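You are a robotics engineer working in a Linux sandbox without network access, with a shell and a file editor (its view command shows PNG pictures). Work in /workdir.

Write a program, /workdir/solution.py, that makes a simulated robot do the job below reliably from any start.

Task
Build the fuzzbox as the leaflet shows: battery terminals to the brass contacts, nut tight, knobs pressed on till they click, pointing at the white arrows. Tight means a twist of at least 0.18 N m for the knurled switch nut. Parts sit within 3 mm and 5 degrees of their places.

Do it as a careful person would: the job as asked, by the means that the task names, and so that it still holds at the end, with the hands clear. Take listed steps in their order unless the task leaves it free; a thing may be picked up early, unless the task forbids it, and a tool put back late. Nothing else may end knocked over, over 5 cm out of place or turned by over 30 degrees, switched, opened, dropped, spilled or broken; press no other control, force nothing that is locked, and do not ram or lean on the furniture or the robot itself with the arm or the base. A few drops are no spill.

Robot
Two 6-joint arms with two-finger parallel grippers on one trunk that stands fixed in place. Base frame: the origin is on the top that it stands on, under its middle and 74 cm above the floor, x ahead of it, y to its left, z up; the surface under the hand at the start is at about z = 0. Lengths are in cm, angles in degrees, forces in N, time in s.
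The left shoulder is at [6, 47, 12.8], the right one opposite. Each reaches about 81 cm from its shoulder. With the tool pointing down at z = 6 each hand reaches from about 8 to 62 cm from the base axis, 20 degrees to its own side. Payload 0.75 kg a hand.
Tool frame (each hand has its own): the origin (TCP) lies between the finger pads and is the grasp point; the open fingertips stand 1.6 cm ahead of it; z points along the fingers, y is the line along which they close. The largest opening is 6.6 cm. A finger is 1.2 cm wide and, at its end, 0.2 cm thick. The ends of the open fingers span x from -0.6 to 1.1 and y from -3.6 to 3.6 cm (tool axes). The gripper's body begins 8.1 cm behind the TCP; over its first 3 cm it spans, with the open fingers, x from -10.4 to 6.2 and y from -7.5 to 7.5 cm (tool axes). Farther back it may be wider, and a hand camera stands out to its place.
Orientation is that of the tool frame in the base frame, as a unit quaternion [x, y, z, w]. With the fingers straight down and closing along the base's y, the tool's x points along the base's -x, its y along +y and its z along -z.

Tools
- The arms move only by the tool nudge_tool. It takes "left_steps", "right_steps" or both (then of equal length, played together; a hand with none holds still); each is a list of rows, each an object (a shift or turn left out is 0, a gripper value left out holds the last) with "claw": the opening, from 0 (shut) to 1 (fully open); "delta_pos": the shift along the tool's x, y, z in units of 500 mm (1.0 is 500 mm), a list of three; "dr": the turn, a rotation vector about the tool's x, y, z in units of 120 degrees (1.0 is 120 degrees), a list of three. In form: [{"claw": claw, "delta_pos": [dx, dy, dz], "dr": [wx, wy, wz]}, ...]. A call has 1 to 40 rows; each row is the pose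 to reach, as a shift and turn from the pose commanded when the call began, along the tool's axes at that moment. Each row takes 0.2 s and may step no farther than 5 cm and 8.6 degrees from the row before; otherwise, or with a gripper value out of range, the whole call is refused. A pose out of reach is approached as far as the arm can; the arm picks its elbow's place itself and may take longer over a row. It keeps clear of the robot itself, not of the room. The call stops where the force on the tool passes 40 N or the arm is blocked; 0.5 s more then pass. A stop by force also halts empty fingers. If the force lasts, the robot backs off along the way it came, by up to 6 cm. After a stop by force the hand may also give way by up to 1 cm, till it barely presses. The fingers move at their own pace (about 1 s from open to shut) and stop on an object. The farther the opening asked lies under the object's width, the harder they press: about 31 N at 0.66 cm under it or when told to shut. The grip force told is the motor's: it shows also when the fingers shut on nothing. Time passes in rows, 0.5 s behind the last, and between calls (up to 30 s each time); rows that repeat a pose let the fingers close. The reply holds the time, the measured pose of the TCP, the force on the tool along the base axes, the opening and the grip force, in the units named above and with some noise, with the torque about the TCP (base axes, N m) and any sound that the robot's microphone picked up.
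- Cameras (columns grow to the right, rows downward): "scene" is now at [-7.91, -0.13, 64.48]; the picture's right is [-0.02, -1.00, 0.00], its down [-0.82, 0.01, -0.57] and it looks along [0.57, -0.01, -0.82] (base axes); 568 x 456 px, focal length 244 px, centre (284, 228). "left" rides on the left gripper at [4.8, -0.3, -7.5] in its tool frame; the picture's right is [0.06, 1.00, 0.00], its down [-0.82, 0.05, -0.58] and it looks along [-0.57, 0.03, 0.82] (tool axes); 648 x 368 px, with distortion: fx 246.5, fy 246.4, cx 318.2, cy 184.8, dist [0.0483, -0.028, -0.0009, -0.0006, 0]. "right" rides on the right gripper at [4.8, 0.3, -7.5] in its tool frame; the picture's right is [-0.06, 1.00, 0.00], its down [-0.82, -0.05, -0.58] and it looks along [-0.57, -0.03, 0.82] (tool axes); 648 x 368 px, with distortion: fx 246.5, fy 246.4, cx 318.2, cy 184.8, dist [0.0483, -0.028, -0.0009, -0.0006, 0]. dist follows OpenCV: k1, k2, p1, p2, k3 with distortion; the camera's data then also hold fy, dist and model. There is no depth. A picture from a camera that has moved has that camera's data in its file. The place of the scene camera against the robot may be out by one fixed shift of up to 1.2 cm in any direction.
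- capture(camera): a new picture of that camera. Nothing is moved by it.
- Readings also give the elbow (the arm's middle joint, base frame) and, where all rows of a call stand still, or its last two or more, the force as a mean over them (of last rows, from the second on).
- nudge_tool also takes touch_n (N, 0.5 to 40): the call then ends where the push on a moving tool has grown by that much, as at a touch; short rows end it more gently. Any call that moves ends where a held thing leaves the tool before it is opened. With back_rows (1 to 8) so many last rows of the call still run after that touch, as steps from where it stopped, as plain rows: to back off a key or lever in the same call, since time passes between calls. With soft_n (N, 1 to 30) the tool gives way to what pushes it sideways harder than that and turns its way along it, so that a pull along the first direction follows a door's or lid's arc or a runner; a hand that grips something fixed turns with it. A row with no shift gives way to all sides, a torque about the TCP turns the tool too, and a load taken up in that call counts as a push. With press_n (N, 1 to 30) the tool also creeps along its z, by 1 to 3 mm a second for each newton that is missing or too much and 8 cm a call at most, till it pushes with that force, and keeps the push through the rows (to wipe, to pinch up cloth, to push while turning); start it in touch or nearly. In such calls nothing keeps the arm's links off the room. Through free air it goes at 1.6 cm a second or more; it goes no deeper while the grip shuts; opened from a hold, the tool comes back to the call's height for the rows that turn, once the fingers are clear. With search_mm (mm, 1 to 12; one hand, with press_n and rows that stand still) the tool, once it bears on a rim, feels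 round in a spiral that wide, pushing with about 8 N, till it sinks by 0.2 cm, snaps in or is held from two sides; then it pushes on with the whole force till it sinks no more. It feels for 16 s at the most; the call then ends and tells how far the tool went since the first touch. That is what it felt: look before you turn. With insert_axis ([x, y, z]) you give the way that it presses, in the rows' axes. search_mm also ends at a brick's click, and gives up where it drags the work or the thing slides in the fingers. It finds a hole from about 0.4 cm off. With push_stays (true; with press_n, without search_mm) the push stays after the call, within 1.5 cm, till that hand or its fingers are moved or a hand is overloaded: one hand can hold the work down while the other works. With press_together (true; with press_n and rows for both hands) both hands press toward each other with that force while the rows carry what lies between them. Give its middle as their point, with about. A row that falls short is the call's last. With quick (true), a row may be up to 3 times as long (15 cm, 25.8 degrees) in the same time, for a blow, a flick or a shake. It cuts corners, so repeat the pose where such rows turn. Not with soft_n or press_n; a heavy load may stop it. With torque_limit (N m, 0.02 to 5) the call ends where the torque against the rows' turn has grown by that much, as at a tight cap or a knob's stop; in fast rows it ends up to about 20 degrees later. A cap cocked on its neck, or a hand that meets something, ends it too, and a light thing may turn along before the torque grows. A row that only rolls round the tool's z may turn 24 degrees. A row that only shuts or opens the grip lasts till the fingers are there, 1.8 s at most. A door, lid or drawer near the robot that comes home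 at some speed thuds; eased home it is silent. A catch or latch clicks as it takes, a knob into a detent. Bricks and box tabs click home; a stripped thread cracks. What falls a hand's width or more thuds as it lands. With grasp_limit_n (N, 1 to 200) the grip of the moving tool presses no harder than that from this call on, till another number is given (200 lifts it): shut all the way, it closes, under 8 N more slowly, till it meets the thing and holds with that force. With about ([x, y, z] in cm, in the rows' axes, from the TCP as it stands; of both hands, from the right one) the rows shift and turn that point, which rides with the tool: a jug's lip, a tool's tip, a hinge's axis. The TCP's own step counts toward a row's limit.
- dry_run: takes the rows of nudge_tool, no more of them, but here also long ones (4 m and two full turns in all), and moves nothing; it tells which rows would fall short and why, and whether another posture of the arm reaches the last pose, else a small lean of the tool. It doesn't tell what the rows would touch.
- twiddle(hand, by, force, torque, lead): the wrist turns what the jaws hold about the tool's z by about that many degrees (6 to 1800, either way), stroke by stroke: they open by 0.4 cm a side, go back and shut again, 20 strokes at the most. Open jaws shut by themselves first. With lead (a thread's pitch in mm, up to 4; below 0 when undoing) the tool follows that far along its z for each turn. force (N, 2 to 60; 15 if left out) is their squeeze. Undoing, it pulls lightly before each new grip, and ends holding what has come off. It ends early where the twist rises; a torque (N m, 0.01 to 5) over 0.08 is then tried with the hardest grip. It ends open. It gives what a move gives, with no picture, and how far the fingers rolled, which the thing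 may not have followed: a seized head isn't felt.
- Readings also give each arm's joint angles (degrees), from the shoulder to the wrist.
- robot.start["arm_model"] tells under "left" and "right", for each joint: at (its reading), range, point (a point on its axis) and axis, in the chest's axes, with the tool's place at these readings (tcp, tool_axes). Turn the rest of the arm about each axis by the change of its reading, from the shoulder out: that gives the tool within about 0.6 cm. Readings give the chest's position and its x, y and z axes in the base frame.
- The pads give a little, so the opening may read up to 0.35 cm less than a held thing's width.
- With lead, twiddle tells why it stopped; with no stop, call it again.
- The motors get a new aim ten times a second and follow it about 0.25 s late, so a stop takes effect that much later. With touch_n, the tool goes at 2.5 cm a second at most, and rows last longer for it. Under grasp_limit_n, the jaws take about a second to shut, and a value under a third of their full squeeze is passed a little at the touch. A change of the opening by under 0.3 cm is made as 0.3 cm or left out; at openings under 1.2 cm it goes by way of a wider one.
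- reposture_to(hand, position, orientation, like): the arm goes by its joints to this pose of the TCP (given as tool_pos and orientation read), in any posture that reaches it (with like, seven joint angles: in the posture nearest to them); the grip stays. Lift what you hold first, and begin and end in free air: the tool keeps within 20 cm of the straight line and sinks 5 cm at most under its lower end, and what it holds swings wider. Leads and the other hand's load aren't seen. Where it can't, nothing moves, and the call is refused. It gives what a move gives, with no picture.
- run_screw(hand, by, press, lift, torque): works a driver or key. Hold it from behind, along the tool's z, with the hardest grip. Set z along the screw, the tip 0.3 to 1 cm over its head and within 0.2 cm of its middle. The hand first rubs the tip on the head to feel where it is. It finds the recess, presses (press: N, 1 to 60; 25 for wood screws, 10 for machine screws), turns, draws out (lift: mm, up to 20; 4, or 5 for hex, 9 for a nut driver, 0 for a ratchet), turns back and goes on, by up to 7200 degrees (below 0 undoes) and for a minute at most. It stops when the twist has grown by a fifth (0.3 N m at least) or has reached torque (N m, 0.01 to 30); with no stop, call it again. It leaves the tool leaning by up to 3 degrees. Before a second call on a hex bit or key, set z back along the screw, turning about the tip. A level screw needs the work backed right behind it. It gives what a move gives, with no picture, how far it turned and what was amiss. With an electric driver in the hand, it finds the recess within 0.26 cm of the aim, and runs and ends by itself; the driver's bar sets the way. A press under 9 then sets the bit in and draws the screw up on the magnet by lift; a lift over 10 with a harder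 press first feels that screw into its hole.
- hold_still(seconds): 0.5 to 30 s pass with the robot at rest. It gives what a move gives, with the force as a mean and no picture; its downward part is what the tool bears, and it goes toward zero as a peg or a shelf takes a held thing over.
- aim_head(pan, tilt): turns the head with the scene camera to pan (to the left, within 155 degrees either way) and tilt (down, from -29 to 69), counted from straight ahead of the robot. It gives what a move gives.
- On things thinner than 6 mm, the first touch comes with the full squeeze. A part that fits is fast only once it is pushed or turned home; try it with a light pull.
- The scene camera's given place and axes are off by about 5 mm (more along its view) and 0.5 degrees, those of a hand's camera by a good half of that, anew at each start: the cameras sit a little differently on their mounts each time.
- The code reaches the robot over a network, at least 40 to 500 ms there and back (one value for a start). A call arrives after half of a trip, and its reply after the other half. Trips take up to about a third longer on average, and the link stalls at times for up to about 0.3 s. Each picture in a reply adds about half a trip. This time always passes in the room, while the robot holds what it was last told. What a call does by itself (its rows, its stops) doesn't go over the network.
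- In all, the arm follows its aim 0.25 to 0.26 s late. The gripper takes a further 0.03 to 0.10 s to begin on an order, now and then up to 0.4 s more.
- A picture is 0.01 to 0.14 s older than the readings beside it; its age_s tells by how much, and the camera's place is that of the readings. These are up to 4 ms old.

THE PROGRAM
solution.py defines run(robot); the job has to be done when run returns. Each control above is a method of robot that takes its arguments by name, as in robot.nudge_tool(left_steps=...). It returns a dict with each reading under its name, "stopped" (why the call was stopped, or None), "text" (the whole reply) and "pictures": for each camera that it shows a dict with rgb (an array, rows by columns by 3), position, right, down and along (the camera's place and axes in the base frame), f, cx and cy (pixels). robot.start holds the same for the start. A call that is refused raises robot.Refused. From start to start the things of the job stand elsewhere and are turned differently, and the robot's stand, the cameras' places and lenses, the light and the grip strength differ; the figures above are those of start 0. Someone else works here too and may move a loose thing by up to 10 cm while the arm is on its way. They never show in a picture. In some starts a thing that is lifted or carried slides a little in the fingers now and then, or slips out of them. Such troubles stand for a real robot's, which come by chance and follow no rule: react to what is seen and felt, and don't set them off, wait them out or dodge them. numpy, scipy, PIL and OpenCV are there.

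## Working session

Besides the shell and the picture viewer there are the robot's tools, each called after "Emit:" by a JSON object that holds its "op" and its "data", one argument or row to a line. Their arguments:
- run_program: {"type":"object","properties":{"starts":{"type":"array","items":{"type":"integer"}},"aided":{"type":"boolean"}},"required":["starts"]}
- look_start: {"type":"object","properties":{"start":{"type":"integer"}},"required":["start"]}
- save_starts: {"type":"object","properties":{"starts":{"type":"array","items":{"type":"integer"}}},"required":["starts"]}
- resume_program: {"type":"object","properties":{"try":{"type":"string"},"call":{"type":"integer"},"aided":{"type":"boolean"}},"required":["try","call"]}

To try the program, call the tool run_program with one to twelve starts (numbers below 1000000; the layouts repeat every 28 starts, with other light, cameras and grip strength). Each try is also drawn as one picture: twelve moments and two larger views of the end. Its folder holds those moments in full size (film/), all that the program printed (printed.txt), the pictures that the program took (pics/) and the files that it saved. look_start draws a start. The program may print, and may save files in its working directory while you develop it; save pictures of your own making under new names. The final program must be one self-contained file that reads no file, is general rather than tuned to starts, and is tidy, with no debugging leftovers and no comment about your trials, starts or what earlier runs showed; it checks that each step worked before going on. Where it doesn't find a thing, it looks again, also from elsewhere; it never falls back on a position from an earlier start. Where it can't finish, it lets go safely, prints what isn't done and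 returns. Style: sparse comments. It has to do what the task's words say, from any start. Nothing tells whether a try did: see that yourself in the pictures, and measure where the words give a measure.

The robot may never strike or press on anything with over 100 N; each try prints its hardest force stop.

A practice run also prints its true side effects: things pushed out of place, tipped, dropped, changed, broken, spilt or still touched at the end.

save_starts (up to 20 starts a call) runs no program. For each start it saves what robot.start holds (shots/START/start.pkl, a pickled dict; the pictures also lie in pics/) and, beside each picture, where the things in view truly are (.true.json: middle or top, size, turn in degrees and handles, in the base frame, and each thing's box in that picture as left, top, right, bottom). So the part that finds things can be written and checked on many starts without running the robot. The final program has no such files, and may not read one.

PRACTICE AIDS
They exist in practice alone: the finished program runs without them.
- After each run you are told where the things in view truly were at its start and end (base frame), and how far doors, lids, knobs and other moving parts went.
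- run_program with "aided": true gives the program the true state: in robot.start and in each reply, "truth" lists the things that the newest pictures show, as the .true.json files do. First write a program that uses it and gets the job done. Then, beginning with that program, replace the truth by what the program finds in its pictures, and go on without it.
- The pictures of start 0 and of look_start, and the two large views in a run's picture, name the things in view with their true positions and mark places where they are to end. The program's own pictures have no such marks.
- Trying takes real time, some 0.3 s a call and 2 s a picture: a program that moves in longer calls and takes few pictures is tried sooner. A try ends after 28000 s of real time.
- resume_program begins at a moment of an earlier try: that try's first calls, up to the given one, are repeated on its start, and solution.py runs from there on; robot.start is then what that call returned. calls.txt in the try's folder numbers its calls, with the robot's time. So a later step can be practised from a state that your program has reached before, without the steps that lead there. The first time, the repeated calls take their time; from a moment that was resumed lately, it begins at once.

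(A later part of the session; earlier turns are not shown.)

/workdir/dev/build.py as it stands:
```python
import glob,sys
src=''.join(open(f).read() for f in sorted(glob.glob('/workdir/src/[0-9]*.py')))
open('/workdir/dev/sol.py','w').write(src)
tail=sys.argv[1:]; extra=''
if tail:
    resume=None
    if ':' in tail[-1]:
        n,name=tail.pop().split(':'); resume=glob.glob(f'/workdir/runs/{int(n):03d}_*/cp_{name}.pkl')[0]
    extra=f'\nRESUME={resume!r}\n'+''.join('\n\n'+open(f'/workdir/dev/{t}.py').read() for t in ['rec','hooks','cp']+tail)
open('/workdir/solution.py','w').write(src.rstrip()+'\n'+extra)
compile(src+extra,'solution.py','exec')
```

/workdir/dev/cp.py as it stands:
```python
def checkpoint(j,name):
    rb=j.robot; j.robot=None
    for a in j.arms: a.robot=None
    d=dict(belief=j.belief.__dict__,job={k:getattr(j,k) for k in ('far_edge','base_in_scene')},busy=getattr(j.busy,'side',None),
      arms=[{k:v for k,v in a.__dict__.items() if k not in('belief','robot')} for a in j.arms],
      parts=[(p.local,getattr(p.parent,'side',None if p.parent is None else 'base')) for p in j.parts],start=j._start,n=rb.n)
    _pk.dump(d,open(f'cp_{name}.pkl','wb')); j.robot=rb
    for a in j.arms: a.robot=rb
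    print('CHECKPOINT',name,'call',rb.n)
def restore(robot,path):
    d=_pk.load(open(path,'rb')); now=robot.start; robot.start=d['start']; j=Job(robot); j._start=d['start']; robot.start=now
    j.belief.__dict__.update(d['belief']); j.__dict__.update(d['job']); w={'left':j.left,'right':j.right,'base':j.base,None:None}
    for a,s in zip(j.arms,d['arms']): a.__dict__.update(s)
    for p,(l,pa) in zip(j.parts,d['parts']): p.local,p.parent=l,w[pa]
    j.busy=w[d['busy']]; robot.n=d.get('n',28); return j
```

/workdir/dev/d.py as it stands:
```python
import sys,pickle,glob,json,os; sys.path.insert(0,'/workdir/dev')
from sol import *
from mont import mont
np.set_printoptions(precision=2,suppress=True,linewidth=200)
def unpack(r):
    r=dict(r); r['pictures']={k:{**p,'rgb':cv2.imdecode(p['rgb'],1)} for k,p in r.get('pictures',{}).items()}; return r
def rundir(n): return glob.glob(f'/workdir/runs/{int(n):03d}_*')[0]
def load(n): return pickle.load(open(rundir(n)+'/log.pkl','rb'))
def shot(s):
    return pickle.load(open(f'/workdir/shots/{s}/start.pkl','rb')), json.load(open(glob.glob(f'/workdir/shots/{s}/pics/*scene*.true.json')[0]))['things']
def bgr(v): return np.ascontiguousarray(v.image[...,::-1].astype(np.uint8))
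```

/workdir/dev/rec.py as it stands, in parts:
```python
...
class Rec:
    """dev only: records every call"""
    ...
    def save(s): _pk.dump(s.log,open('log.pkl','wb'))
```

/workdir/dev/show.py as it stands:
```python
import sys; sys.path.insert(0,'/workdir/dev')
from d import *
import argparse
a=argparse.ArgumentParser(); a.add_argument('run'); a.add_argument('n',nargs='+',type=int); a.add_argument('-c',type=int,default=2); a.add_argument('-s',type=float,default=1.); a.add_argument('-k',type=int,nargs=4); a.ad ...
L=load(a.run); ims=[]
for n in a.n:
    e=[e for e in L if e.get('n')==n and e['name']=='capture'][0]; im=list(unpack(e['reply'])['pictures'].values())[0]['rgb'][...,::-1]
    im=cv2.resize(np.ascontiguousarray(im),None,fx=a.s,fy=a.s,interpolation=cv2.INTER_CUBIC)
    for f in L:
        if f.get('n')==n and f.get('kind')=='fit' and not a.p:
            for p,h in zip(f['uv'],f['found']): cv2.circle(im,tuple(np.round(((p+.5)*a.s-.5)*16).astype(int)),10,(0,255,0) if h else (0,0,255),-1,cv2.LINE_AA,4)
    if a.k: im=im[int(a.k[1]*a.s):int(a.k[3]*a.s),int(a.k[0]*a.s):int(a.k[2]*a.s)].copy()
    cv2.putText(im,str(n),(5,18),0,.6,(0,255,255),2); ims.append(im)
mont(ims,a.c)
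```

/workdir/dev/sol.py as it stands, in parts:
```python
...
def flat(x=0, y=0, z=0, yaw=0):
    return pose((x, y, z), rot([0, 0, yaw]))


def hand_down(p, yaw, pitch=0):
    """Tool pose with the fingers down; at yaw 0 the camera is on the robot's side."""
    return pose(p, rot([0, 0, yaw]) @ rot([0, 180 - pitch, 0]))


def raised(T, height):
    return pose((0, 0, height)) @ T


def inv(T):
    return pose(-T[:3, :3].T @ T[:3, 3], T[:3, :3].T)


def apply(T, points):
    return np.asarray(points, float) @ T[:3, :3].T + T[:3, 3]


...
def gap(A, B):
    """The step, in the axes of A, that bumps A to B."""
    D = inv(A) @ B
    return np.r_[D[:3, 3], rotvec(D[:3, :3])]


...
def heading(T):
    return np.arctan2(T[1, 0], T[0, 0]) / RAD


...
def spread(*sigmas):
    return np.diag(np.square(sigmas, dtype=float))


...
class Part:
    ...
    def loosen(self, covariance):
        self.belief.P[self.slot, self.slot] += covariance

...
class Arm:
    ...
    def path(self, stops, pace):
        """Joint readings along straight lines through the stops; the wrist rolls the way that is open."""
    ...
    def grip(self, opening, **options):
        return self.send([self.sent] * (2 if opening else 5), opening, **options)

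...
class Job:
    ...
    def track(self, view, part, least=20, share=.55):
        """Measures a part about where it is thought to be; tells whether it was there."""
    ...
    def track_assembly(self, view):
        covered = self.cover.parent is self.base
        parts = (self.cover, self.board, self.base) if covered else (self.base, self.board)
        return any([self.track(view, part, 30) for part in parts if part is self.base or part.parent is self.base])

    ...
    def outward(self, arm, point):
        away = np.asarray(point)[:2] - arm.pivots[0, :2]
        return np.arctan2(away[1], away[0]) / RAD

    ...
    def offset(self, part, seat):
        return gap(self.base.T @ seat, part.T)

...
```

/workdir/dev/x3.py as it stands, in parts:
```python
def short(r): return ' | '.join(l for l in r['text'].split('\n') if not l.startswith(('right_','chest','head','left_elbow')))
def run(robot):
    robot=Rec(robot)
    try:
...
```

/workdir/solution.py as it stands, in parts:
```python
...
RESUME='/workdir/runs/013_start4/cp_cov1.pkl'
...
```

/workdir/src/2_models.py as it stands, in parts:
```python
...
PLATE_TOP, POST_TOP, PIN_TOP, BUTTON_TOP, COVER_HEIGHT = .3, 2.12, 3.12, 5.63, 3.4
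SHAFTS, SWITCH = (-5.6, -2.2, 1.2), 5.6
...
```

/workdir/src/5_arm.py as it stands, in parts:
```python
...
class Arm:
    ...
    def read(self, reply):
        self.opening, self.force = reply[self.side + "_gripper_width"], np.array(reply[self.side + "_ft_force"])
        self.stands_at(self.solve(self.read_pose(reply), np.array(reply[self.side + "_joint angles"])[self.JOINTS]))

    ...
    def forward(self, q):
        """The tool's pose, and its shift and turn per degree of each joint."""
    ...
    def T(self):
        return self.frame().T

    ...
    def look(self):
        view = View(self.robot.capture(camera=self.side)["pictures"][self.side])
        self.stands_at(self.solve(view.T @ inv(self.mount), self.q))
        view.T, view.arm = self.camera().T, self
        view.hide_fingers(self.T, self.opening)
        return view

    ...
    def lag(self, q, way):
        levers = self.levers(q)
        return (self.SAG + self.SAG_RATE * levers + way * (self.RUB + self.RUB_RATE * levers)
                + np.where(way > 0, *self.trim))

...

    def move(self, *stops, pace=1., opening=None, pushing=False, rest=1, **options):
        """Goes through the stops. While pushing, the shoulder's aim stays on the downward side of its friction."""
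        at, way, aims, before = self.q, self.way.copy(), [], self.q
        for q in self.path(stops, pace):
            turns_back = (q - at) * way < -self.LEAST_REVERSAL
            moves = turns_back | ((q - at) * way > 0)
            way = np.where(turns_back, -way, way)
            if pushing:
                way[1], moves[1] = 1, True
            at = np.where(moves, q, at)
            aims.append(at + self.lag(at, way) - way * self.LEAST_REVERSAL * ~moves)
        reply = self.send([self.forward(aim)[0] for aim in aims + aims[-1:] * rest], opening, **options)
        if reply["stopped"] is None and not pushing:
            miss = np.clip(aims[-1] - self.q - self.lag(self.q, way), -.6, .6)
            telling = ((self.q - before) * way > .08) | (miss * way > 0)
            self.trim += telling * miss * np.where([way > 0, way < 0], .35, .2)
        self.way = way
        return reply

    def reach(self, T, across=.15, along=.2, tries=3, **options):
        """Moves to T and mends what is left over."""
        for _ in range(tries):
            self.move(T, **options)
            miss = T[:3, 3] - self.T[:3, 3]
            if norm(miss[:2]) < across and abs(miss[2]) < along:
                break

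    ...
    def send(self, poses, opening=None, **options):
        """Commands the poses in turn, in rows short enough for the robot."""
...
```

```bash
cd /workdir && head -24 runs/015_start4/printed.txt; python3 dev/show.py 15 102 105 107 109 115 117 -s 2.2 -k 240 100 410 250 -c 6
```

```text
[96] t=159.0 left to [38.41  9.38  9.3 ] yaw -25 err [-0.02 -0.07  0.23] [-0.07  0.36  0.16] f [ 1.3 -1.9  2.9] w 6.6 
  [97] left nut ok  n=73/74 share=0.99 surprise=0.1 step=[ 0.   -0.   -0.   -0.   -0.03 -0.  ]
[98] t=162.0 left to [37.56  9.47  5.3 ] yaw -65 err [ 0.01  0.02 -0.04] [-0.05 -0.23 -0.26] f [ 2.1 -2.3  2.1] w 4.09 
  [99] left nut ok  n=87/88 share=0.99 surprise=1.0 step=[-0.05 -0.03 -0.04 -0.01 -0.21 -0.04]
[100] t=163.6 left to [37.57  9.42  4.1 ] yaw -65 err [-0.06  0.06  0.22] [-0.38  0.   -0.04] f [ 0.5 -1.9  2.8] w 4.09 
[101] t=164.8 left to [37.57  9.42  3.  ] yaw -65 err [-0.09  0.09  0.02] [0.07 0.26 0.08] f [-1.4  2.4  1.1] w 4.09 
  [102] left nut ok  n=86/89 share=0.97 surprise=0.7 step=[ 0.02 -0.02  0.04 -0.06  0.05  0.  ]
gripped 2.52
[104] t=168.4 left to [37.47  9.51  4.95] yaw -65 err [-0.03  0.05  0.15] [ 0.18 -0.11 -0.05] f [ 0.2  1.8 -3.8] w 2.52 
  [105] left nut ok  n=65/66 share=0.98 surprise=0.9 step=[-0.07 -0.05 -0.06 -0.34  0.84  0.  ]
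held [0.21 0.   1.94] [ 0.02 -0.   -1.  ]
[106] t=171.8 left to [26.39 -1.97 10.61] yaw -67 err [ 0.14  0.04 -0.14] [ 0.35 -0.02  0.19] f [-2.7  4.5 -0.6] w 2.52 
  [107] left nut ok  n=65/65 share=1.00 surprise=0.3 step=[ 0.02  0.01  0.03  0.24 -0.02 -0.02]
  [107] left cover ok  n=102/103 share=0.99 surprise=0.8 step=[ 0.01  0.06  0.01 -0.13 -0.   -0.06]
  [107] left circuit board BAD n=0/0 share=0.00 surprise=0.0 step=[0. 0. 0. 0. 0. 0.]
  [107] left base BAD n=0/0 share=0.00 surprise=0.0 step=[0. 0. 0. 0. 0. 0.]
[108] t=173.6 left to [26.4  -2.    9.48] yaw -67 err [ 0.1   0.03 -0.15] [ 0.13  0.01 -0.01] f [  4.7 -11.    1. ] w 2.52 
  [109] left nut ok  n=63/64 share=0.98 surprise=0.6 step=[ 0.04  0.03  0.06  0.68 -0.84 -0.08]
  [109] left cover ok  n=99/99 share=1.00 surprise=0.9 step=[-0.01 -0.01  0.01 -0.34  0.02  0.01]
  [109] left circuit board BAD n=6/8 share=0.75 surprise=1.2 step=[ 0.02 -0.05 -0.02 -0.   -0.02 -0.01]
  [109] left base BAD n=0/0 share=0.00 surprise=0.0 step=[0. 0. 0. 0. 0. 0.]
CHECKPOINT nut0 call 109
[110] t=175.5 left to [26.4  -2.01  9.03] yaw -67 err [ 0.05  0.08 -0.97] [ 0.91  0.09 -0.2 ] f [ 1.9 -5.3  2.3] w 2.52 
   offset [ 0.12 -0.04  1.13  0.2  -0.89 -0.21]
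```

View /workdir/tmp/a.png

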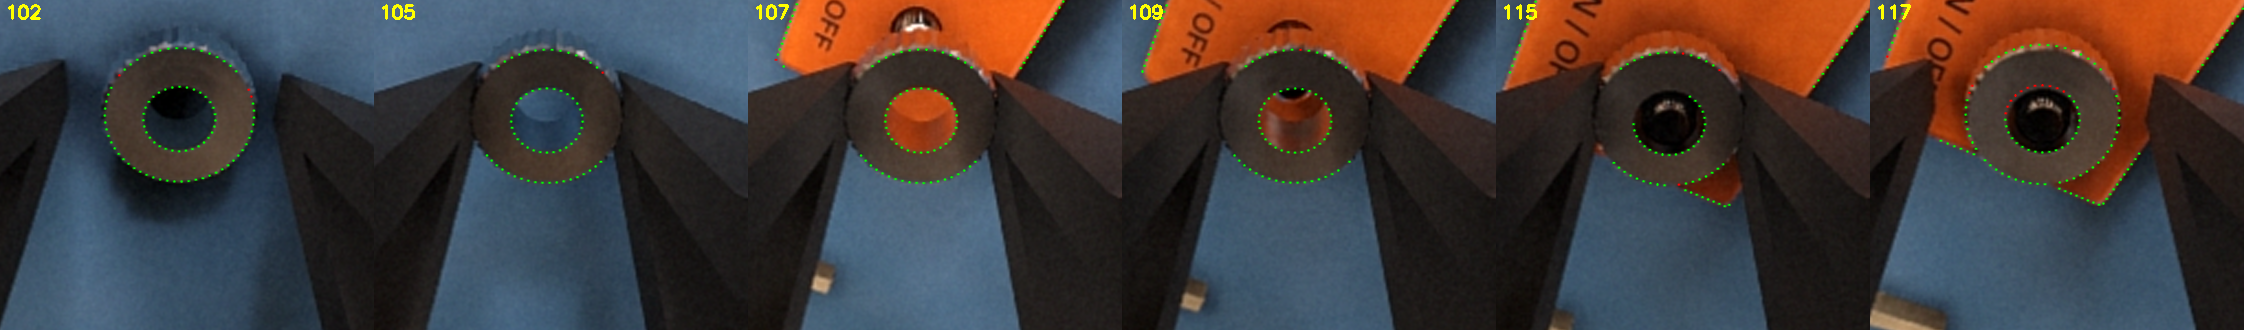

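```bash
cd /workdir && cat > tmp/j1.py <<'E'
import sys; sys.path.insert(0,'/workdir/dev')
from d import *
for r in sys.argv[1:]:
  for e in load(r):
    if e.get('kind')=='move':
        print(e['n'],e['side'][0],'dq',(e['q']-e['q0'])[:3],'way',e['way'][:3].astype(int),'aim-q',(e['aim']-e['q'])[:3],'q-goal',(e['q']-e['goal'])[:3],'trim+',e['trim'][0,:3],'trim-',e['trim'][1,:3],'ez %.2f'%e['err'][2])
E
python3 tmp/j1.py 15; python3 tmp/j1.py 13 | grep ' l '
```

```text
96 l dq [-15.81   2.92  -6.74] way [-1  1  1] aim-q [-0.05  0.05  1.15] q-goal [-0.05  0.12 -0.65] trim+ [-0.06  0.34  0.55] trim- [0.1  0.23 0.66] ez 0.23
98 l dq [0.75 0.64 7.25] way [1 1 1] aim-q [0.11 0.26 0.4 ] q-goal [ 0.04 -0.12  0.29] trim+ [-0.07  0.38  0.45] trim- [0.09 0.25 0.6 ] ez -0.04
100 l dq [-0.21  0.46  1.15] way [-1  1  1] aim-q [-0.03  0.7   0.13] q-goal [-0.09 -0.51  0.44] trim+ [-0.05  0.56  0.29] trim- [0.12 0.36 0.51] ez 0.22
101 l dq [0.03 1.23 0.51] way [1 1 1] aim-q [0.21 0.48 0.25] q-goal [-0.06 -0.11  0.16] trim+ [-0.03  0.61  0.24] trim- [0.13 0.38 0.48] ez 0.02
104 l dq [ 0.07 -1.64 -1.52] way [ 1 -1 -1] aim-q [ 0.06 -1.76 -0.46] q-goal [ 0.07 -0.16 -0.01] trim+ [-0.03  0.64  0.24] trim- [0.13 0.43 0.49] ez 0.15
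106 l dq [ 17.18   7.6  -23.85] way [ 1  1 -1] aim-q [ 0.27  0.01 -0.03] q-goal [-0.1   0.39 -0.41] trim+ [0.   0.5  0.32] trim- [0.15 0.36 0.63] ez -0.14
108 l dq [-0.07 -0.52  3.08] way [ 1 -1  1] aim-q [ 0.3  -2.29  0.5 ] q-goal [-0.1   0.17 -0.01] trim+ [0.04 0.47 0.32] trim- [0.17 0.3  0.63] ez -0.15
110 l dq [ 0.07 -0.31  3.  ] way [1 1 1] aim-q [ 0.22 -0.71  0.31] q-goal [0.01 0.94 0.2 ] trim+ [0.04 0.47 0.32] trim- [0.17 0.3  0.63] ez -0.97
111 l dq [ 0.02 -0.1   0.65] way [1 1 1] aim-q [ 0.18 -0.48  0.2 ] q-goal [0.03 0.71 0.3 ] trim+ [0.04 0.47 0.32] trim- [0.17 0.3  0.63] ez -0.82
112 l dq [0.05 0.12 0.33] way [1 1 1] aim-q [ 0.15 -0.46  0.39] q-goal [0.07 0.69 0.11] trim+ [0.04 0.47 0.32] trim- [0.17 0.3  0.63] ez -0.70
113 l dq [-0.04 -0.1   0.23] way [-1  1  1] aim-q [-0.07 -0.25  0.55] q-goal [ 0.03  0.48 -0.05] trim+ [0.04 0.47 0.32] trim- [0.17 0.3  0.63] ez -0.42
114 l dq [-0.02  0.03 -0.02] way [-1  1  1] aim-q [-0.05 -0.2   0.82] q-goal [ 0.02  0.43 -0.31] trim+ [0.04 0.47 0.32] trim- [0.17 0.3  0.63] ez -0.24
2 l dq [-19.23 -21.45  43.27] way [-1 -1  1] aim-q [-0.18 -0.18  0.01] q-goal [-0.02 -0.95  0.16] trim+ [ 0.    0.12 -0.06] trim- [ 0.01  0.21 -0.03] ez 0.32
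14 l dq [ 42.58  29.52 -21.56] way [ 1  1 -1] aim-q [-0.02  0.52 -0.41] q-goal [ 0.22 -0.54 -0.48] trim+ [-0.08  0.31  0.04] trim- [-0.04  0.32  0.13] ez 0.78
16 l dq [-18.54  13.13  -9.05] way [-1  1 -1] aim-q [-0.28  0.49 -0.48] q-goal [ 0.04 -0.35 -0.31] trim+ [-0.08  0.43  0.1 ] trim- [-0.05  0.39  0.24] ez 0.43
18 l dq [11.91  3.3  -7.2 ] way [ 1  1 -1] aim-q [ 0.27  0.3  -0.18] q-goal [-0.15 -0.06 -0.5 ] trim+ [-0.03  0.45  0.2 ] trim- [-0.02  0.4   0.41] ez 0.31
20 l dq [ -6.22 -13.23  23.05] way [-1 -1  1] aim-q [-0.26 -1.48  0.3 ] q-goal [ 0.04 -0.22  0.21] trim+ [-0.04  0.5   0.13] trim- [-0.03  0.48  0.37] ez 0.07
22 l dq [-30.48 -31.15  14.53] way [-1 -1 -1] aim-q [ 0.27 -0.94 -0.4 ] q-goal [-0.5   0.24 -0.17] trim+ [0.07 0.45 0.13] trim- [0.14 0.4  0.37] ez -0.01
24 l dq [ 13.59  29.52 -12.29] way [ 1  1 -1] aim-q [ 0.21  0.74 -0.65] q-goal [ 0.06 -0.39  0.05] trim+ [0.04 0.59 0.12] trim- [0.13 0.48 0.35] ez 0.23
27 l dq [-0.45  2.64  4.78] way [-1  1  1] aim-q [-0.    0.36  0.7 ] q-goal [-0.02  0.11 -0.53] trim+ [0.06 0.54 0.29] trim- [0.15 0.45 0.45] ez 0.17
29 l dq [-0.28  1.35  1.08] way [-1  1  1] aim-q [0.03 0.65 0.61] q-goal [-0.08 -0.2  -0.27] trim+ [0.07 0.61 0.39] trim- [0.18 0.49 0.51] ez 0.25
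30 l dq [0.26 1.48 0.67] way [1 1 1] aim-q [0.09 0.42 0.78] q-goal [ 0.19  0.1  -0.37] trim+ [0.01 0.58 0.51] trim- [0.14 0.47 0.58] ez 0.10
31 l dq [-0.16 -0.05  0.33] way [-1  1  1] aim-q [-0.08  0.34  0.58] q-goal [ 0.03  0.05 -0.04] trim+ [0.   0.58 0.53] trim- [0.13 0.47 0.59] ez -0.01
34 l dq [ 0.11 -1.95 -1.44] way [-1 -1 -1] aim-q [-0.18 -1.45 -0.45] q-goal [0.12 0.16 0.04] trim+ [-0.02  0.55  0.52] trim- [0.09 0.42 0.58] ez -0.12
36 l dq [ 21.63  15.19 -27.78] way [1 1 1] aim-q [0.04 0.3  0.1 ] q-goal [0.13 0.09 0.54] trim+ [-0.07  0.52  0.52] trim- [0.07 0.4  0.58] ez -0.32
38 l dq [-0.28  0.56  0.88] way [-1  1  1] aim-q [-0.1   0.74  0.1 ] q-goal [-0.03 -0.39  0.52] trim+ [-0.06  0.66  0.34] trim- [0.08 0.48 0.47] ez 0.07
40 l dq [-0.17  0.56  0.91] way [-1  1  1] aim-q [-0.14  0.43  0.44] q-goal [ 0.02  0.05 -0.01] trim+ [-0.06  0.66  0.34] trim- [0.08 0.48 0.47] ez -0.04
41 l dq [-0.03  0.51  0.66] way [-1  1  1] aim-q [-0.11  0.53  0.4 ] q-goal [-0.01 -0.04  0.02] trim+ [-0.06  0.66  0.34] trim- [0.08 0.48 0.47] ez 0.03
42 l dq [-0.07  0.17  0.28] way [-1  1  1] aim-q [-0.02  0.75  0.48] q-goal [-0.08 -0.26 -0.07] trim+ [-0.06  0.66  0.34] trim- [0.08 0.48 0.47] ez 0.24
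43 l dq [0.03 0.1  0.12] way [1 1 1] aim-q [0.18 0.81 0.51] q-goal [-0.04 -0.32 -0.09] trim+ [-0.06  0.66  0.34] trim- [0.08 0.48 0.47] ez 0.31
46 l dq [ 0.05 -2.35 -3.06] way [ 1 -1 -1] aim-q [ 0.08 -1.89 -0.3 ] q-goal [ 0.05  0.21 -0.21] trim+ [-0.06  0.62  0.38] trim- [0.08 0.41 0.54] ez -0.07
48 l dq [-34.82 -49.62  36.58] way [-1 -1  1] aim-q [-0.03 -0.28 -0.4 ] q-goal [-0.08 -0.52  0.95] trim+ [-0.04  0.71  0.17] trim- [0.11 0.58 0.42] ez -0.28
72 l dq [ 2.58 18.16 -5.01] way [ 1  1 -1] aim-q [ 0.09  0.61 -0.76] q-goal [0.07 0.06 0.23] trim+ [-0.07  0.69  0.12] trim- [0.1  0.56 0.34] ez -0.15
74 l dq [1.53 3.19 8.72] way [1 1 1] aim-q [0.21 0.67 0.4 ] q-goal [-0.07 -0.01 -0.21] trim+ [-0.04  0.7   0.2 ] trim- [0.11 0.57 0.38] ez 0.10
76 l dq [0.08 1.91 1.7 ] way [1 1 1] aim-q [0.21 0.59 0.33] q-goal [-0.05  0.06 -0.09] trim+ [-0.02  0.68  0.23] trim- [0.12 0.55 0.4 ] ez 0.00
77 l dq [0.21 1.16 1.05] way [1 1 1] aim-q [0.02 0.72 0.2 ] q-goal [ 0.16 -0.09  0.05] trim+ [-0.08  0.71  0.21] trim- [0.09 0.57 0.39] ez 0.03
80 l dq [ 0.03 -1.69 -1.88] way [ 1 -1 -1] aim-q [ 0.05 -1.56 -0.45] q-goal [ 0.03  0.63 -0.16] trim+ [-0.08  0.59  0.24] trim- [0.09 0.36 0.45] ez -0.27
82 l dq [ 31.13  25.76 -48.18] way [ 1  1 -1] aim-q [ 0.2   0.04 -0.24] q-goal [-0.11  0.36 -0.24] trim+ [-0.05  0.46  0.29] trim- [0.11 0.29 0.53] ez -0.17
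84 l dq [-0.39  0.49  3.46] way [-1  1  1] aim-q [-0.2   0.05  0.64] q-goal [ 0.11  0.22 -0.19] trim+ [-0.07  0.38  0.36] trim- [0.07 0.25 0.57] ez -0.09
86 l dq [-0.38  0.56  1.71] way [-1  1  1] aim-q [-0.15 -0.07  0.89] q-goal [ 0.02  0.27 -0.39] trim+ [-0.07  0.38  0.36] trim- [0.07 0.25 0.57] ez -0.03
87 l dq [-0.03  0.44  0.71] way [-1  1  1] aim-q [-0.12 -0.03  0.96] q-goal [-0.01  0.22 -0.46] trim+ [-0.07  0.38  0.36] trim- [0.07 0.25 0.57] ez 0.04
88 l dq [-0.01  0.35  0.57] way [-1  1  1] aim-q [-0.09  0.    0.95] q-goal [-0.01  0.19 -0.45] trim+ [-0.07  0.38  0.36] trim- [0.07 0.25 0.57] ez 0.06
89 l dq [-0.05  0.37  0.79] way [-1  1  1] aim-q [-0.04  0.11  0.77] q-goal [-0.07  0.09 -0.28] trim+ [-0.07  0.38  0.36] trim- [0.07 0.25 0.57] ez 0.07
90 l dq [0.13 0.33 0.42] way [1 1 1] aim-q [0.07 0.13 0.77] q-goal [ 0.06  0.07 -0.29] trim+ [-0.07  0.38  0.36] trim- [0.07 0.25 0.57] ez 0.09
91 l dq [0.01 0.11 0.08] way [-1  1  1] aim-q [-0.2   0.16  0.86] q-goal [ 0.06  0.03 -0.37] trim+ [-0.07  0.38  0.36] trim- [0.07 0.25 0.57] ez 0.16
94 l dq [-0.03 -2.26 -3.2 ] way [-1 -1 -1] aim-q [-0.11 -1.97 -0.46] q-goal [-0.03 -0.04  0.08] trim+ [-0.07  0.39  0.34] trim- [0.07 0.26 0.54] ez -0.01
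```

```bash
cd /workdir && python3 - <<'E'
p='src/5_arm.py'; s=open(p).read()
old=s[s.index("    def move(self"):s.index("    def reach(self")]
new='''    def spare_shoulder(self, q, least):
        """Keeps the shoulder from rising, as its friction is the worst; a slight lean of the hand makes up for it."""
        J, others = self.forward(q)[1] * np.array([30, 30, 30, 1, 1, 1])[:, None], [0, 2, 3, 4, 5]
        more = np.clip(least - q[1], 0, 1.2)
        return q + more * np.insert(np.linalg.lstsq(J[:, others], -J[:, 1], rcond=None)[0], 1, 1)

    def move(self, *stops, pace=1., opening=None, sinking=False, touching=False, rest=1, **options):
        """Goes through the stops, aiming each joint ahead by its friction and learning from what is left over."""
        at, way, aims, before = self.q, self.way.copy(), [], self.q
        for q in self.path(stops, pace):
            if sinking or touching:
                q = self.spare_shoulder(q, self.q[1] + .01)
            turns_back = (q - at) * way < -self.LEAST_REVERSAL
            moves = turns_back | ((q - at) * way > 0)
            way = np.where(turns_back, -way, way)
            if touching or sinking and q[1] >= self.q[1]:
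                way[1], moves[1] = 1, True
            at = np.where(moves, q, at)
            aims.append(at + self.lag(at, way) - way * self.LEAST_REVERSAL * ~moves)
        reply = self.send([self.forward(aim)[0] for aim in aims + aims[-1:] * rest], opening, **options)
        if reply["stopped"] is None and not touching:
            miss = np.clip(aims[-1] - self.q - self.lag(self.q, way), -.6, .6)
            telling = ((self.q - before) * way > .08) | (miss * way > 0)
            self.trim += telling * miss * np.where([way > 0, way < 0], .35, .2)
        self.way = way
        return reply

'''
s=s.replace(old,new)
open(p,'w').write(s)
p='dev/cp.py'; s=open(p).read()
s+='''def short(r): return ' | '.join(l for l in r['text'].split('\\n') if not l.startswith(('chest','head','left_elbow','right_elbow')))\n'''
open(p,'w').write(s)
E
cat > dev/x4.py <<'E'
def short(r): return ' | '.join(l for l in r['text'].split('\n') if not l.startswith(('right_','chest','head','left_elbow','left_ori')))
def run(robot):
    robot=Rec(robot)
    try:
        j=restore(robot,RESUME); arm=j.left
        part=j.nut; seat=flat(SWITCH,0,PLATE_TOP+COVER_HEIGHT)
        top=apply(j.base.T,(SWITCH,0,3.7+.58+.2+1.7))
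        H=hand_down(top,j.outward(arm,top))
        arm.move(raised(H,1.5))
        v=arm.look(); j.track_assembly(v); j.track(v,part)
        top=apply(j.base.T,(SWITCH,0,3.7+.58+.2+1.7)); H=hand_down(top,j.outward(arm,top))
        arm.move(raised(H,.7),sinking=True)
        arm.reach(H,across=.1,along=.12,sinking=True)
        checkpoint(j,'nut3')
        for i in range(4):
            r=robot.twiddle(hand=arm.side,by=360,force=15,torque=.25,lead=1.5); print(short(r)); arm.read(r)
            v=arm.look(); j.track_assembly(v); part.loosen(spread(.03,.03,.2,1,1,5)); j.track(v,part); print('   seen offset',j.offset(part,seat), gap(j.base.T@seat,arm.T)[:3])
    except Exception:
        import traceback; print(traceback.format_exc())
    finally: robot.save()
E
python3 dev/build.py x4 15:nut2
```

```text
(no output)
```

Emit:
{"op": "resume_program", "data": {
  "try": "015_start4",
  "call": 117
}}

```text
start 4: the program ran to its end; ended at 464 s after 12 calls; force stops 0; side effects: none; picture: runs/016_start4/film.png
truly, at the start (base frame, cm): yellow pedal battery middle [35.0, 22.1, 2.0], turned -177.0 degrees; fuzz circuit board middle [26.5, -17.0, 3.6], turned -90.0 degrees; orange pedal cover middle [32.7, 29.5, 2.8], turned 4.0 degrees; knurled switch nut middle [38.5, 10.0, 1.7], turned -90.0 degrees; black pedal knob middle [37.5, -2.0, 2.0], turned -65.0 degrees; black pedal knob middle [41.9, -6.8, 2.0], turned 86.0 degrees; black pedal knob middle [38.6, -16.3, 2.0], turned -95.0 degrees; pedal base middle [27.5, 4.0, 4.1], turned -90.0 degrees; pedal parts board middle [34.0, 4.0, 1.1], turned -90.0 degrees; fuzzbox leaflet middle [60.0, 3.7, 13.3], turned -89.0 degrees; teal t-shirt middle [59.2, -34.8, 4.4], its own corners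 (two of the hem, then the upper outer ends) [[49.8, -35.6, 0.3], [60.2, -32.9, 0.2], [51.1, -47.6, 1.2], [52.3, -28.8, 0.1]], the middle of its top edge [70.2, -38.0, 0.5], 12% lying open
truly, at the end (base frame, cm): fuzz circuit board middle [26.7, 5.8, 5.0], turned -94.0 degrees; orange pedal cover middle [26.6, 4.0, 3.4], turned -94.0 degrees; knurled switch nut middle [26.2, -1.7, 6.0], turned 119.0 degrees; black pedal knob middle [37.5, -2.0, 2.0], turned -65.0 degrees; black pedal knob middle [38.6, -16.3, 2.0], turned -95.0 degrees; pedal base middle [26.6, 3.9, 4.1], turned -94.0 degrees; pedal parts board middle [34.0, 4.0, 1.1], turned -90.0 degrees; fuzzbox leaflet middle [60.0, 3.7, 13.3], turned -89.0 degrees; teal t-shirt middle [59.2, -34.8, 4.4], its own corners (two of the hem, then the upper outer ends) [[49.8, -35.6, 0.3], [60.2, -32.9, 0.2], [51.1, -47.6, 1.2], [52.3, -28.8, 0.1]], the middle of its top edge [70.2, -38.0, 0.5], 12% lying open
ise=0.0 step=[0. 0. 0. 0. 0. 0.]
  [123] left nut BAD n=48/79 share=0.61 surprise=7.2 step=[ 0.39  0.44 -0.19 -1.48  0.98 -0.18]
   seen offset [ -0.03  -0.     0.81   0.03  -2.41 173.07] [-0.04 -0.77  2.54]
clock: 318.9 | left_tool_pos: [25.91, -2.02, 6.72] | left_ft_force: [0.4, -3.8, 1.3] | left_mean force: [0.47, -3.38, 1.33] | left_wrist_torque: [0.09, 0.05, -0.02] | left_gripper_width: 6.55 | left_gripper_force: 0.0 | left_joint angles: [68.0, 39.0, 0.0, 61.8, -0.3, 79.4, -57.1] | fingers rolled: 360.0 | strokes: 4
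  [125] left cover BAD n=8/115 share=0.07 surprise=2.6 step=[-0.18 -0.1   0.06 -0.14  0.29  0.16]
  [125] left circuit board BAD n=8/23 share=0.35 surprise=4.8 step=[ 0.07 -0.43  0.03 -0.29 -0.07 -0.05]
  [125] left base BAD n=0/0 share=0.00 surprise=0.0 step=[0. 0. 0. 0. 0. 0.]
  [125] left nut BAD n=19/70 share=0.27 surprise=1.8 step=[ 0.06  0.13 -0.28 -0.23 -1.02  2.93]
   seen offset [ -0.03  -0.     0.81   0.03  -2.41 173.07] [-0.26 -1.15  1.92]
clock: 400.8 | left_tool_pos: [25.71, -2.38, 7.41] | left_ft_force: [1.2, -1.7, 0.7] | left_mean force: [0.94, -1.69, 0.6] | left_wrist_torque: [0.0, -0.03, -0.03] | left_gripper_width: 6.54 | left_gripper_force: 0.1 | left_joint angles: [68.6, 38.5, 0.0, 61.4, -0.9, 79.3, -148.1] | fingers rolled: 323.0 | strokes: 6
  [127] left cover BAD n=15/72 share=0.21 surprise=7.2 step=[ 0.2  -0.59  0.36 -0.81 -0.41 -0.25]
  [127] left circuit board BAD n=0/0 share=0.00 surprise=0.0 step=[0. 0. 0. 0. 0. 0.]
  [127] left base BAD n=0/0 share=0.00 surprise=0.0 step=[0. 0. 0. 0. 0. 0.]
  [127] left nut BAD n=23/85 share=0.27 surprise=3.3 step=[-0.09  0.18  0.29 -2.12 -4.22  6.08]
   seen offset [ -0.03  -0.     0.81   0.03  -2.41 173.07] [-0.03 -1.4   2.56]
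clock: 463.0 | left_tool_pos: [25.71, -2.46, 7.91] | left_ft_force: [-0.6, 3.1, -0.8] | left_mean force: [-1.28, 3.28, -1.4] | left_wrist_torque: [-0.04, 0.02, 0.01] | left_gripper_width: 3.93 | left_gripper_force: 0.0 | left_joint angles: [68.5, 38.4, 0.0, 60.7, -0.8, 79.9, -148.5] | fingers rolled: 200.0 | strokes: 5
  [129] left cover BAD n=1/117 share=0.01 surprise=0.1 step=[ 0.    0.   -0.    0.   -0.01 -0.  ]
  [129] left circuit board BAD n=0/0 share=0.00 surprise=0.0 step=[0. 0. 0. 0. 0. 0.]
  [129] left base BAD n=0/0 share=0.00 surprise=0.0 step=[0. 0. 0. 0. 0. 0.]
  [129] left nut BAD n=25/78 share=0.32 surprise=4.0 step=[ -0.3    0.2    0.28  -2.63  -2.75 -11.38]
   seen offset [ -0.03  -0.     0.81   0.03  -2.41 173.07] [ 0.08 -1.36  3.05]
```

```bash
cd /workdir && grep -v 'circuit\|left base' runs/016_start4/printed.txt | cut -c1-420; python3 dev/show.py 16 119 123 125 127 129 -p -s 1.4 -k 180 40 470 290 -c 5; grep -h "pedal base" -r shots/*/pics/*scene*.true.json | python3 -c "
import sys,json
for l in sys.stdin:
    t=[x for x in json.loads(l)['things'] if x['name']=='pedal base'][0]; print(t['centre'],t['yaw'],end='; ')"
```

```text
[118] t=184.6 left to [26.28 -1.73  9.05] yaw -67 err [-0.07 -0.   -0.02] [ 0.01 -0.28 -0.11] f [ 4.  -9.1 -0.4] w 4.21 
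  [119] left cover ok  n=116/117 share=0.99 surprise=0.4 step=[-0.02 -0.01  0.    0.02  0.05  0.  ]
  [119] left nut ok  n=72/87 share=0.83 surprise=2.5 step=[ 0.06  0.03  0.13  0.34 -0.38  0.  ]
[120] t=186.3 left to [26.28 -1.73  8.24] yaw -67 err [ 0.01 -0.04  0.12] [-0.04 -0.13 -0.12] f [ 0.5 -2.2  2.8] w 4.21 
[121] t=187.5 left to [26.28 -1.73  7.54] yaw -67 err [ 0.02  0.08 -0.04] [-0.01 -0.12 -0.1 ] f [ 1.1 -2.   2.1] w 4.21 
CHECKPOINT nut3 call 121
clock: 269.5 | left_tool_pos: [26.32, -2.24, 7.39] | left_ft_force: [1.1, -2.8, 1.2] | left_mean force: [0.2, -0.83, 0.82] | left_wrist_torque: [0.15, 0.07, 0.01] | left_gripper_width: 6.55 | left_gripper_force: 0.1 | left_joint angles: [68.0, 39.1, 0.0, 60.5, -1.1, 80.0, -58.0] | fingers rolled: 360.0 | strokes: 6
  [123] left cover BAD n=94/113 share=0.83 surprise=10.7 step=[-0.37 -0.26 -0.13 -0.69  0.54 -1.75]
  [123] left nut BAD n=48/79 share=0.61 surprise=7.2 step=[ 0.39  0.44 -0.19 -1.48  0.98 -0.18]
   seen offset [ -0.03  -0.     0.81   0.03  -2.41 173.07] [-0.04 -0.77  2.54]
clock: 318.9 | left_tool_pos: [25.91, -2.02, 6.72] | left_ft_force: [0.4, -3.8, 1.3] | left_mean force: [0.47, -3.38, 1.33] | left_wrist_torque: [0.09, 0.05, -0.02] | left_gripper_width: 6.55 | left_gripper_force: 0.0 | left_joint angles: [68.0, 39.0, 0.0, 61.8, -0.3, 79.4, -57.1] | fingers rolled: 360.0 | strokes: 4
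  [125] left cover BAD n=8/115 share=0.07 surprise=2.6 step=[-0.18 -0.1   0.06 -0.14  0.29  0.16]
  [125] left nut BAD n=19/70 share=0.27 surprise=1.8 step=[ 0.06  0.13 -0.28 -0.23 -1.02  2.93]
   seen offset [ -0.03  -0.     0.81   0.03  -2.41 173.07] [-0.26 -1.15  1.92]
clock: 400.8 | left_tool_pos: [25.71, -2.38, 7.41] | left_ft_force: [1.2, -1.7, 0.7] | left_mean force: [0.94, -1.69, 0.6] | left_wrist_torque: [0.0, -0.03, -0.03] | left_gripper_width: 6.54 | left_gripper_force: 0.1 | left_joint angles: [68.6, 38.5, 0.0, 61.4, -0.9, 79.3, -148.1] | fingers rolled: 323.0 | strokes: 6
  [127] left cover BAD n=15/72 share=0.21 surprise=7.2 step=[ 0.2  -0.59  0.36 -0.81 -0.41 -0.25]
  [127] left nut BAD n=23/85 share=0.27 surprise=3.3 step=[-0.09  0.18  0.29 -2.12 -4.22  6.08]
   seen offset [ -0.03  -0.     0.81   0.03  -2.41 173.07] [-0.03 -1.4   2.56]
clock: 463.0 | left_tool_pos: [25.71, -2.46, 7.91] | left_ft_force: [-0.6, 3.1, -0.8] | left_mean force: [-1.28, 3.28, -1.4] | left_wrist_torque: [-0.04, 0.02, 0.01] | left_gripper_width: 3.93 | left_gripper_force: 0.0 | left_joint angles: [68.5, 38.4, 0.0, 60.7, -0.8, 79.9, -148.5] | fingers rolled: 200.0 | strokes: 5
  [129] left cover BAD n=1/117 share=0.01 surprise=0.1 step=[ 0.    0.   -0.    0.   -0.01 -0.  ]
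  [129] left nut BAD n=25/78 share=0.32 surprise=4.0 step=[ -0.3    0.2    0.28  -2.63  -2.75 -11.38]
   seen offset [ -0.03  -0.     0.81   0.03  -2.41 173.07] [ 0.08 -1.36  3.05]
[27.5, 4.0, 4.1] -90.0; [27.5, 4.0, 4.1] -90.0; [27.5, 4.0, 4.1] -90.0; [27.5, 4.0, 4.1] -90.0; [27.5, 4.0, 4.1] -90.0; [22.5, 4.0, 4.1] -90.0; [27.5, 4.0, 4.1] -90.0; [27.5, 4.0, 4.1] -90.0; [27.5, 4.0, 4.1] -90.0; [22.5, 4.0, 4.1] -90.0; [22.5, 4.0, 4.1] -90.0; [27.5, 4.0, 4.1] -90.0; [27.5, 4.0, 4.1] -90.0; [27.5, 4.0, 4.1] -90.0; [27.5, 4.0, 4.1] -90.0; [27.5, 4.0, 4.1] -90.0; [27.5, 4.0, 4.1] -90.0; [22.5, 4.0, 4.1] -90.0; [27.5, 4.0, 4.1] -90.0; [22.5, 4.0, 4.1] -90.0; [27.5, 4.0, 4.1] -90.0; [27.5, 4.0, 4.1] -90.0; [27.5, 4.0, 4.1] -90.0; [27.5, 4.0, 4.1] -90.0; [27.5, 4.0, 4.1] -90.0; [27.5, 4.0, 4.1] -90.0; [27.5, 4.0, 4.1] -90.0; [27.5, 4.0, 4.1] -90.0; 
```

View /workdir/tmp/a.png

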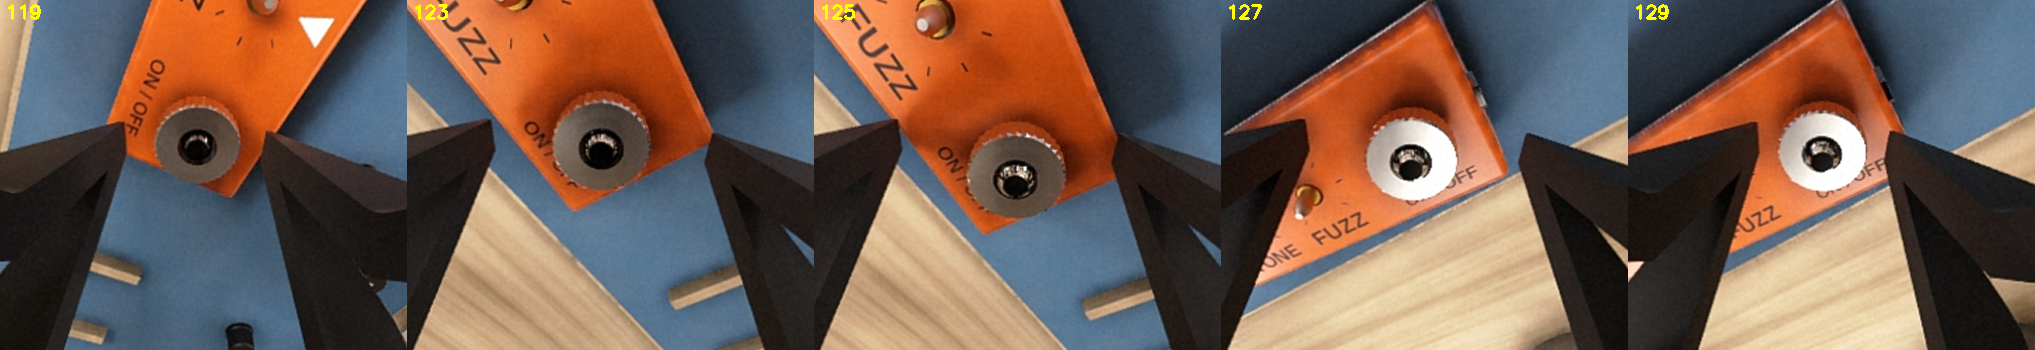

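```bash
cd /workdir && cat > dev/x5.py <<'E'
def short(r): return ' | '.join(l for l in r['text'].split('\n') if not l.startswith(('right_','chest','head','left_elbow','left_ori')))
def roll(arm,angle,step=20,rest=0,**o):
    n=int(np.ceil(abs(angle)/step)); a=list(angle*np.arange(1,n+1)/n)+[angle]*rest
    r=arm.robot.nudge_tool(**{arm.side+'_steps':[{'dr':[0,0,x/120]} for x in a]},**o); q0=arm.q[5]
    arm.read(r); arm.sent=arm.sent@flat(yaw=angle if r['stopped'] is None else -arm.sense*(arm.q[5]-q0))
    print('roll',angle,short(r)); return r
def see(j,arm,seat):
    j.base.loosen(spread(.2,.2,0,0,0,1.5)); v=arm.look(); j.track(v,j.cover); j.nut.loosen(spread(.01,.01,.1,.1,.1,5)); j.track(v,j.nut)
    print('   switch at',apply(j.base.T,(SWITCH,0,0)),'yaw %.1f'%heading(j.base.T),'nut',j.offset(j.nut,seat)[:3],'axis in hand',apply(inv(arm.T)@j.base.T,(SWITCH,0,4.6)))
def run(robot):
    robot=Rec(robot)
    try:
        j=restore(robot,RESUME); arm=j.left
        print(arm.limits, arm.sense, apply(inv(arm.tool0),arm.pivots[5]), arm.tool0[:3,:3].T@arm.axes[5], arm.q)
        part=j.nut; seat=flat(SWITCH,0,PLATE_TOP+COVER_HEIGHT)
        see(j,arm,seat)
        roll(arm,-130)
        for i in range(10):
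            see(j,arm,seat)
            arm.grip(0,grasp_limit_n=10); print('width',arm.opening)
            if i<2: see(j,arm,seat)
            r=roll(arm,280,torque_limit=.15)
            see(j,arm,seat)
            if r['stopped']: break
            arm.grip(4.)
            roll(arm,-280)
        checkpoint(j,'nut4')
    except Exception:
        import traceback; print(traceback.format_exc())
    finally: robot.save()
E
python3 dev/build.py x5 16:nut3
```

```text
(no output)
```

Emit:
{"op": "resume_program", "data": {
  "try": "016_start4",
  "call": 121
}}

```text
start 4: the program ran to its end; ended at 304 s after 56 calls; force stops 0; side effects: none; picture: runs/017_start4/film.png
truly, at the start (base frame, cm): yellow pedal battery middle [35.0, 22.1, 2.0], turned -177.0 degrees; fuzz circuit board middle [26.5, -17.0, 3.6], turned -90.0 degrees; orange pedal cover middle [32.7, 29.5, 2.8], turned 4.0 degrees; knurled switch nut middle [38.5, 10.0, 1.7], turned -90.0 degrees; black pedal knob middle [37.5, -2.0, 2.0], turned -65.0 degrees; black pedal knob middle [41.9, -6.8, 2.0], turned 86.0 degrees; black pedal knob middle [38.6, -16.3, 2.0], turned -95.0 degrees; pedal base middle [27.5, 4.0, 4.1], turned -90.0 degrees; pedal parts board middle [34.0, 4.0, 1.1], turned -90.0 degrees; fuzzbox leaflet middle [60.0, 3.7, 13.3], turned -89.0 degrees; teal t-shirt middle [59.2, -34.8, 4.4], its own corners (two of the hem, then the upper outer ends) [[49.8, -35.6, 0.3], [60.2, -32.9, 0.2], [51.1, -47.6, 1.2], [52.3, -28.8, 0.1]], the middle of its top edge [70.2, -38.0, 0.5], 12% lying open
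truly, at the end (base frame, cm): fuzz circuit board middle [26.5, 7.8, 5.0], turned -94.0 degrees; orange pedal cover middle [26.4, 5.9, 3.4], turned -95.0 degrees; knurled switch nut middle [26.0, 0.4, 5.7], turned -104.0 degrees; black pedal knob middle [37.5, -2.0, 2.0], turned -65.0 degrees; black pedal knob middle [38.6, -16.3, 2.0], turned -95.0 degrees; pedal base middle [26.4, 6.0, 4.1], turned -95.0 degrees; pedal parts board middle [34.0, 4.0, 1.1], turned -90.0 degrees; fuzzbox leaflet middle [60.0, 3.7, 13.3], turned -89.0 degrees; teal t-shirt middle [59.2, -34.8, 4.4], its own corners (two of the hem, then the upper outer ends) [[49.8, -35.6, 0.3], [60.2, -32.9, 0.2], [51.1, -47.6, 1.2], [52.3, -28.8, 0.1]], the middle of its top edge [70.2, -38.0, 0.5], 12% lying open
eft_wrist_torque: [-0.05, -0.05, 0.0] | left_gripper_width: 4.05 | left_gripper_force: 0.1 | left_joint angles: [67.3, 39.4, 0.0, 61.3, -1.0, 78.1, 131.4] | left joints allow a turn about the tool's z of: [300.0, -40.0]
  [168] left cover ok  n=159/199 share=0.80 surprise=0.7 step=[-0.01 -0.1   0.02 -0.11 -0.06  0.65]
  [168] left nut ok  n=56/78 share=0.72 surprise=1.2 step=[-0.    0.03 -0.03 -0.04 -0.04 -6.37]
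   switch at [26.08 -1.48  1.36] yaw -90.1 nut [ 0.14 -0.05  0.12] axis in hand [0.1  0.17 0.9 ]
width 2.55
roll 280 clock: 289.8 | left_tool_pos: [26.72, -2.32, 6.65] | left_ft_force: [-5.2, 5.8, 0.3] | left_wrist_torque: [-0.16, -0.11, 0.12] | left_gripper_width: 2.64 | left_gripper_force: 11.2 | left_joint angles: [67.5, 39.4, 0.0, 61.3, -0.8, 78.2, -146.7] | left joints allow a turn about the tool's z of: [20.0, -320.0]
  [171] left cover ok  n=30/30 share=1.00 surprise=1.2 step=[ 0.01 -0.12  0.01 -0.03  0.01 -1.64]
  [171] left nut ok  n=49/55 share=0.89 surprise=0.9 step=[ 0.03  0.06 -0.1   0.26  0.04  1.5 ]
   switch at [25.81 -1.44  1.36] yaw -91.8 nut [ 0.14 -0.05  0.07] axis in hand [-0.25 -0.09  0.93]
roll -280 clock: 295.4 | left_tool_pos: [26.9, -2.23, 6.66] | left_ft_force: [-0.4, 0.0, 1.0] | left_wrist_torque: [0.07, 0.11, -0.01] | left_gripper_width: 4.04 | left_gripper_force: 0.0 | left_joint angles: [67.3, 39.4, 0.0, 61.3, -0.8, 78.2, 131.5] | left joints allow a turn about the tool's z of: [300.0, -40.0]
  [174] left cover ok  n=152/209 share=0.73 surprise=1.2 step=[-0.01 -0.18 -0.02 -0.04 -0.07  1.3 ]
  [174] left nut ok  n=45/70 share=0.64 surprise=2.1 step=[ 0.02 -0.06  0.01 -0.07  0.04  1.01]
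   switch at [25.79 -1.45  1.36] yaw -90.4 nut [ 0.12 -0.03  0.08] axis in hand [0.16 0.42 0.94]
width 2.62
roll 280 clock: 303.1 | left_tool_pos: [26.7, -2.5, 6.76] | left_ft_force: [-2.4, -0.7, 1.1] | left_wrist_torque: [-0.11, -0.01, 0.08] | left_gripper_width: 0.68 | left_gripper_force: 1.0 | left_joint angles: [67.5, 39.3, 0.0, 61.3, -0.6, 77.9, 5.5] | left joints allow a turn about the tool's z of: [180.0, -170.0] | stopped in row 7 (left hand): the held thing left the tool; the commanded pose is now the measured one
  [177] left cover BAD n=58/108 share=0.54 surprise=4.1 step=[-0.03 -0.64 -0.07 -0.16  0.27 -4.42]
  [177] left nut BAD n=11/43 share=0.26 surprise=3.6 step=[ 0.21  0.81 -0.1   0.21 -0.11 -0.77]
   switch at [25.79 -1.45  1.36] yaw -90.4 nut [ 0.12 -0.03  0.08] axis in hand [ 0.51 -0.03  1.03]
CHECKPOINT nut4 call 177
```

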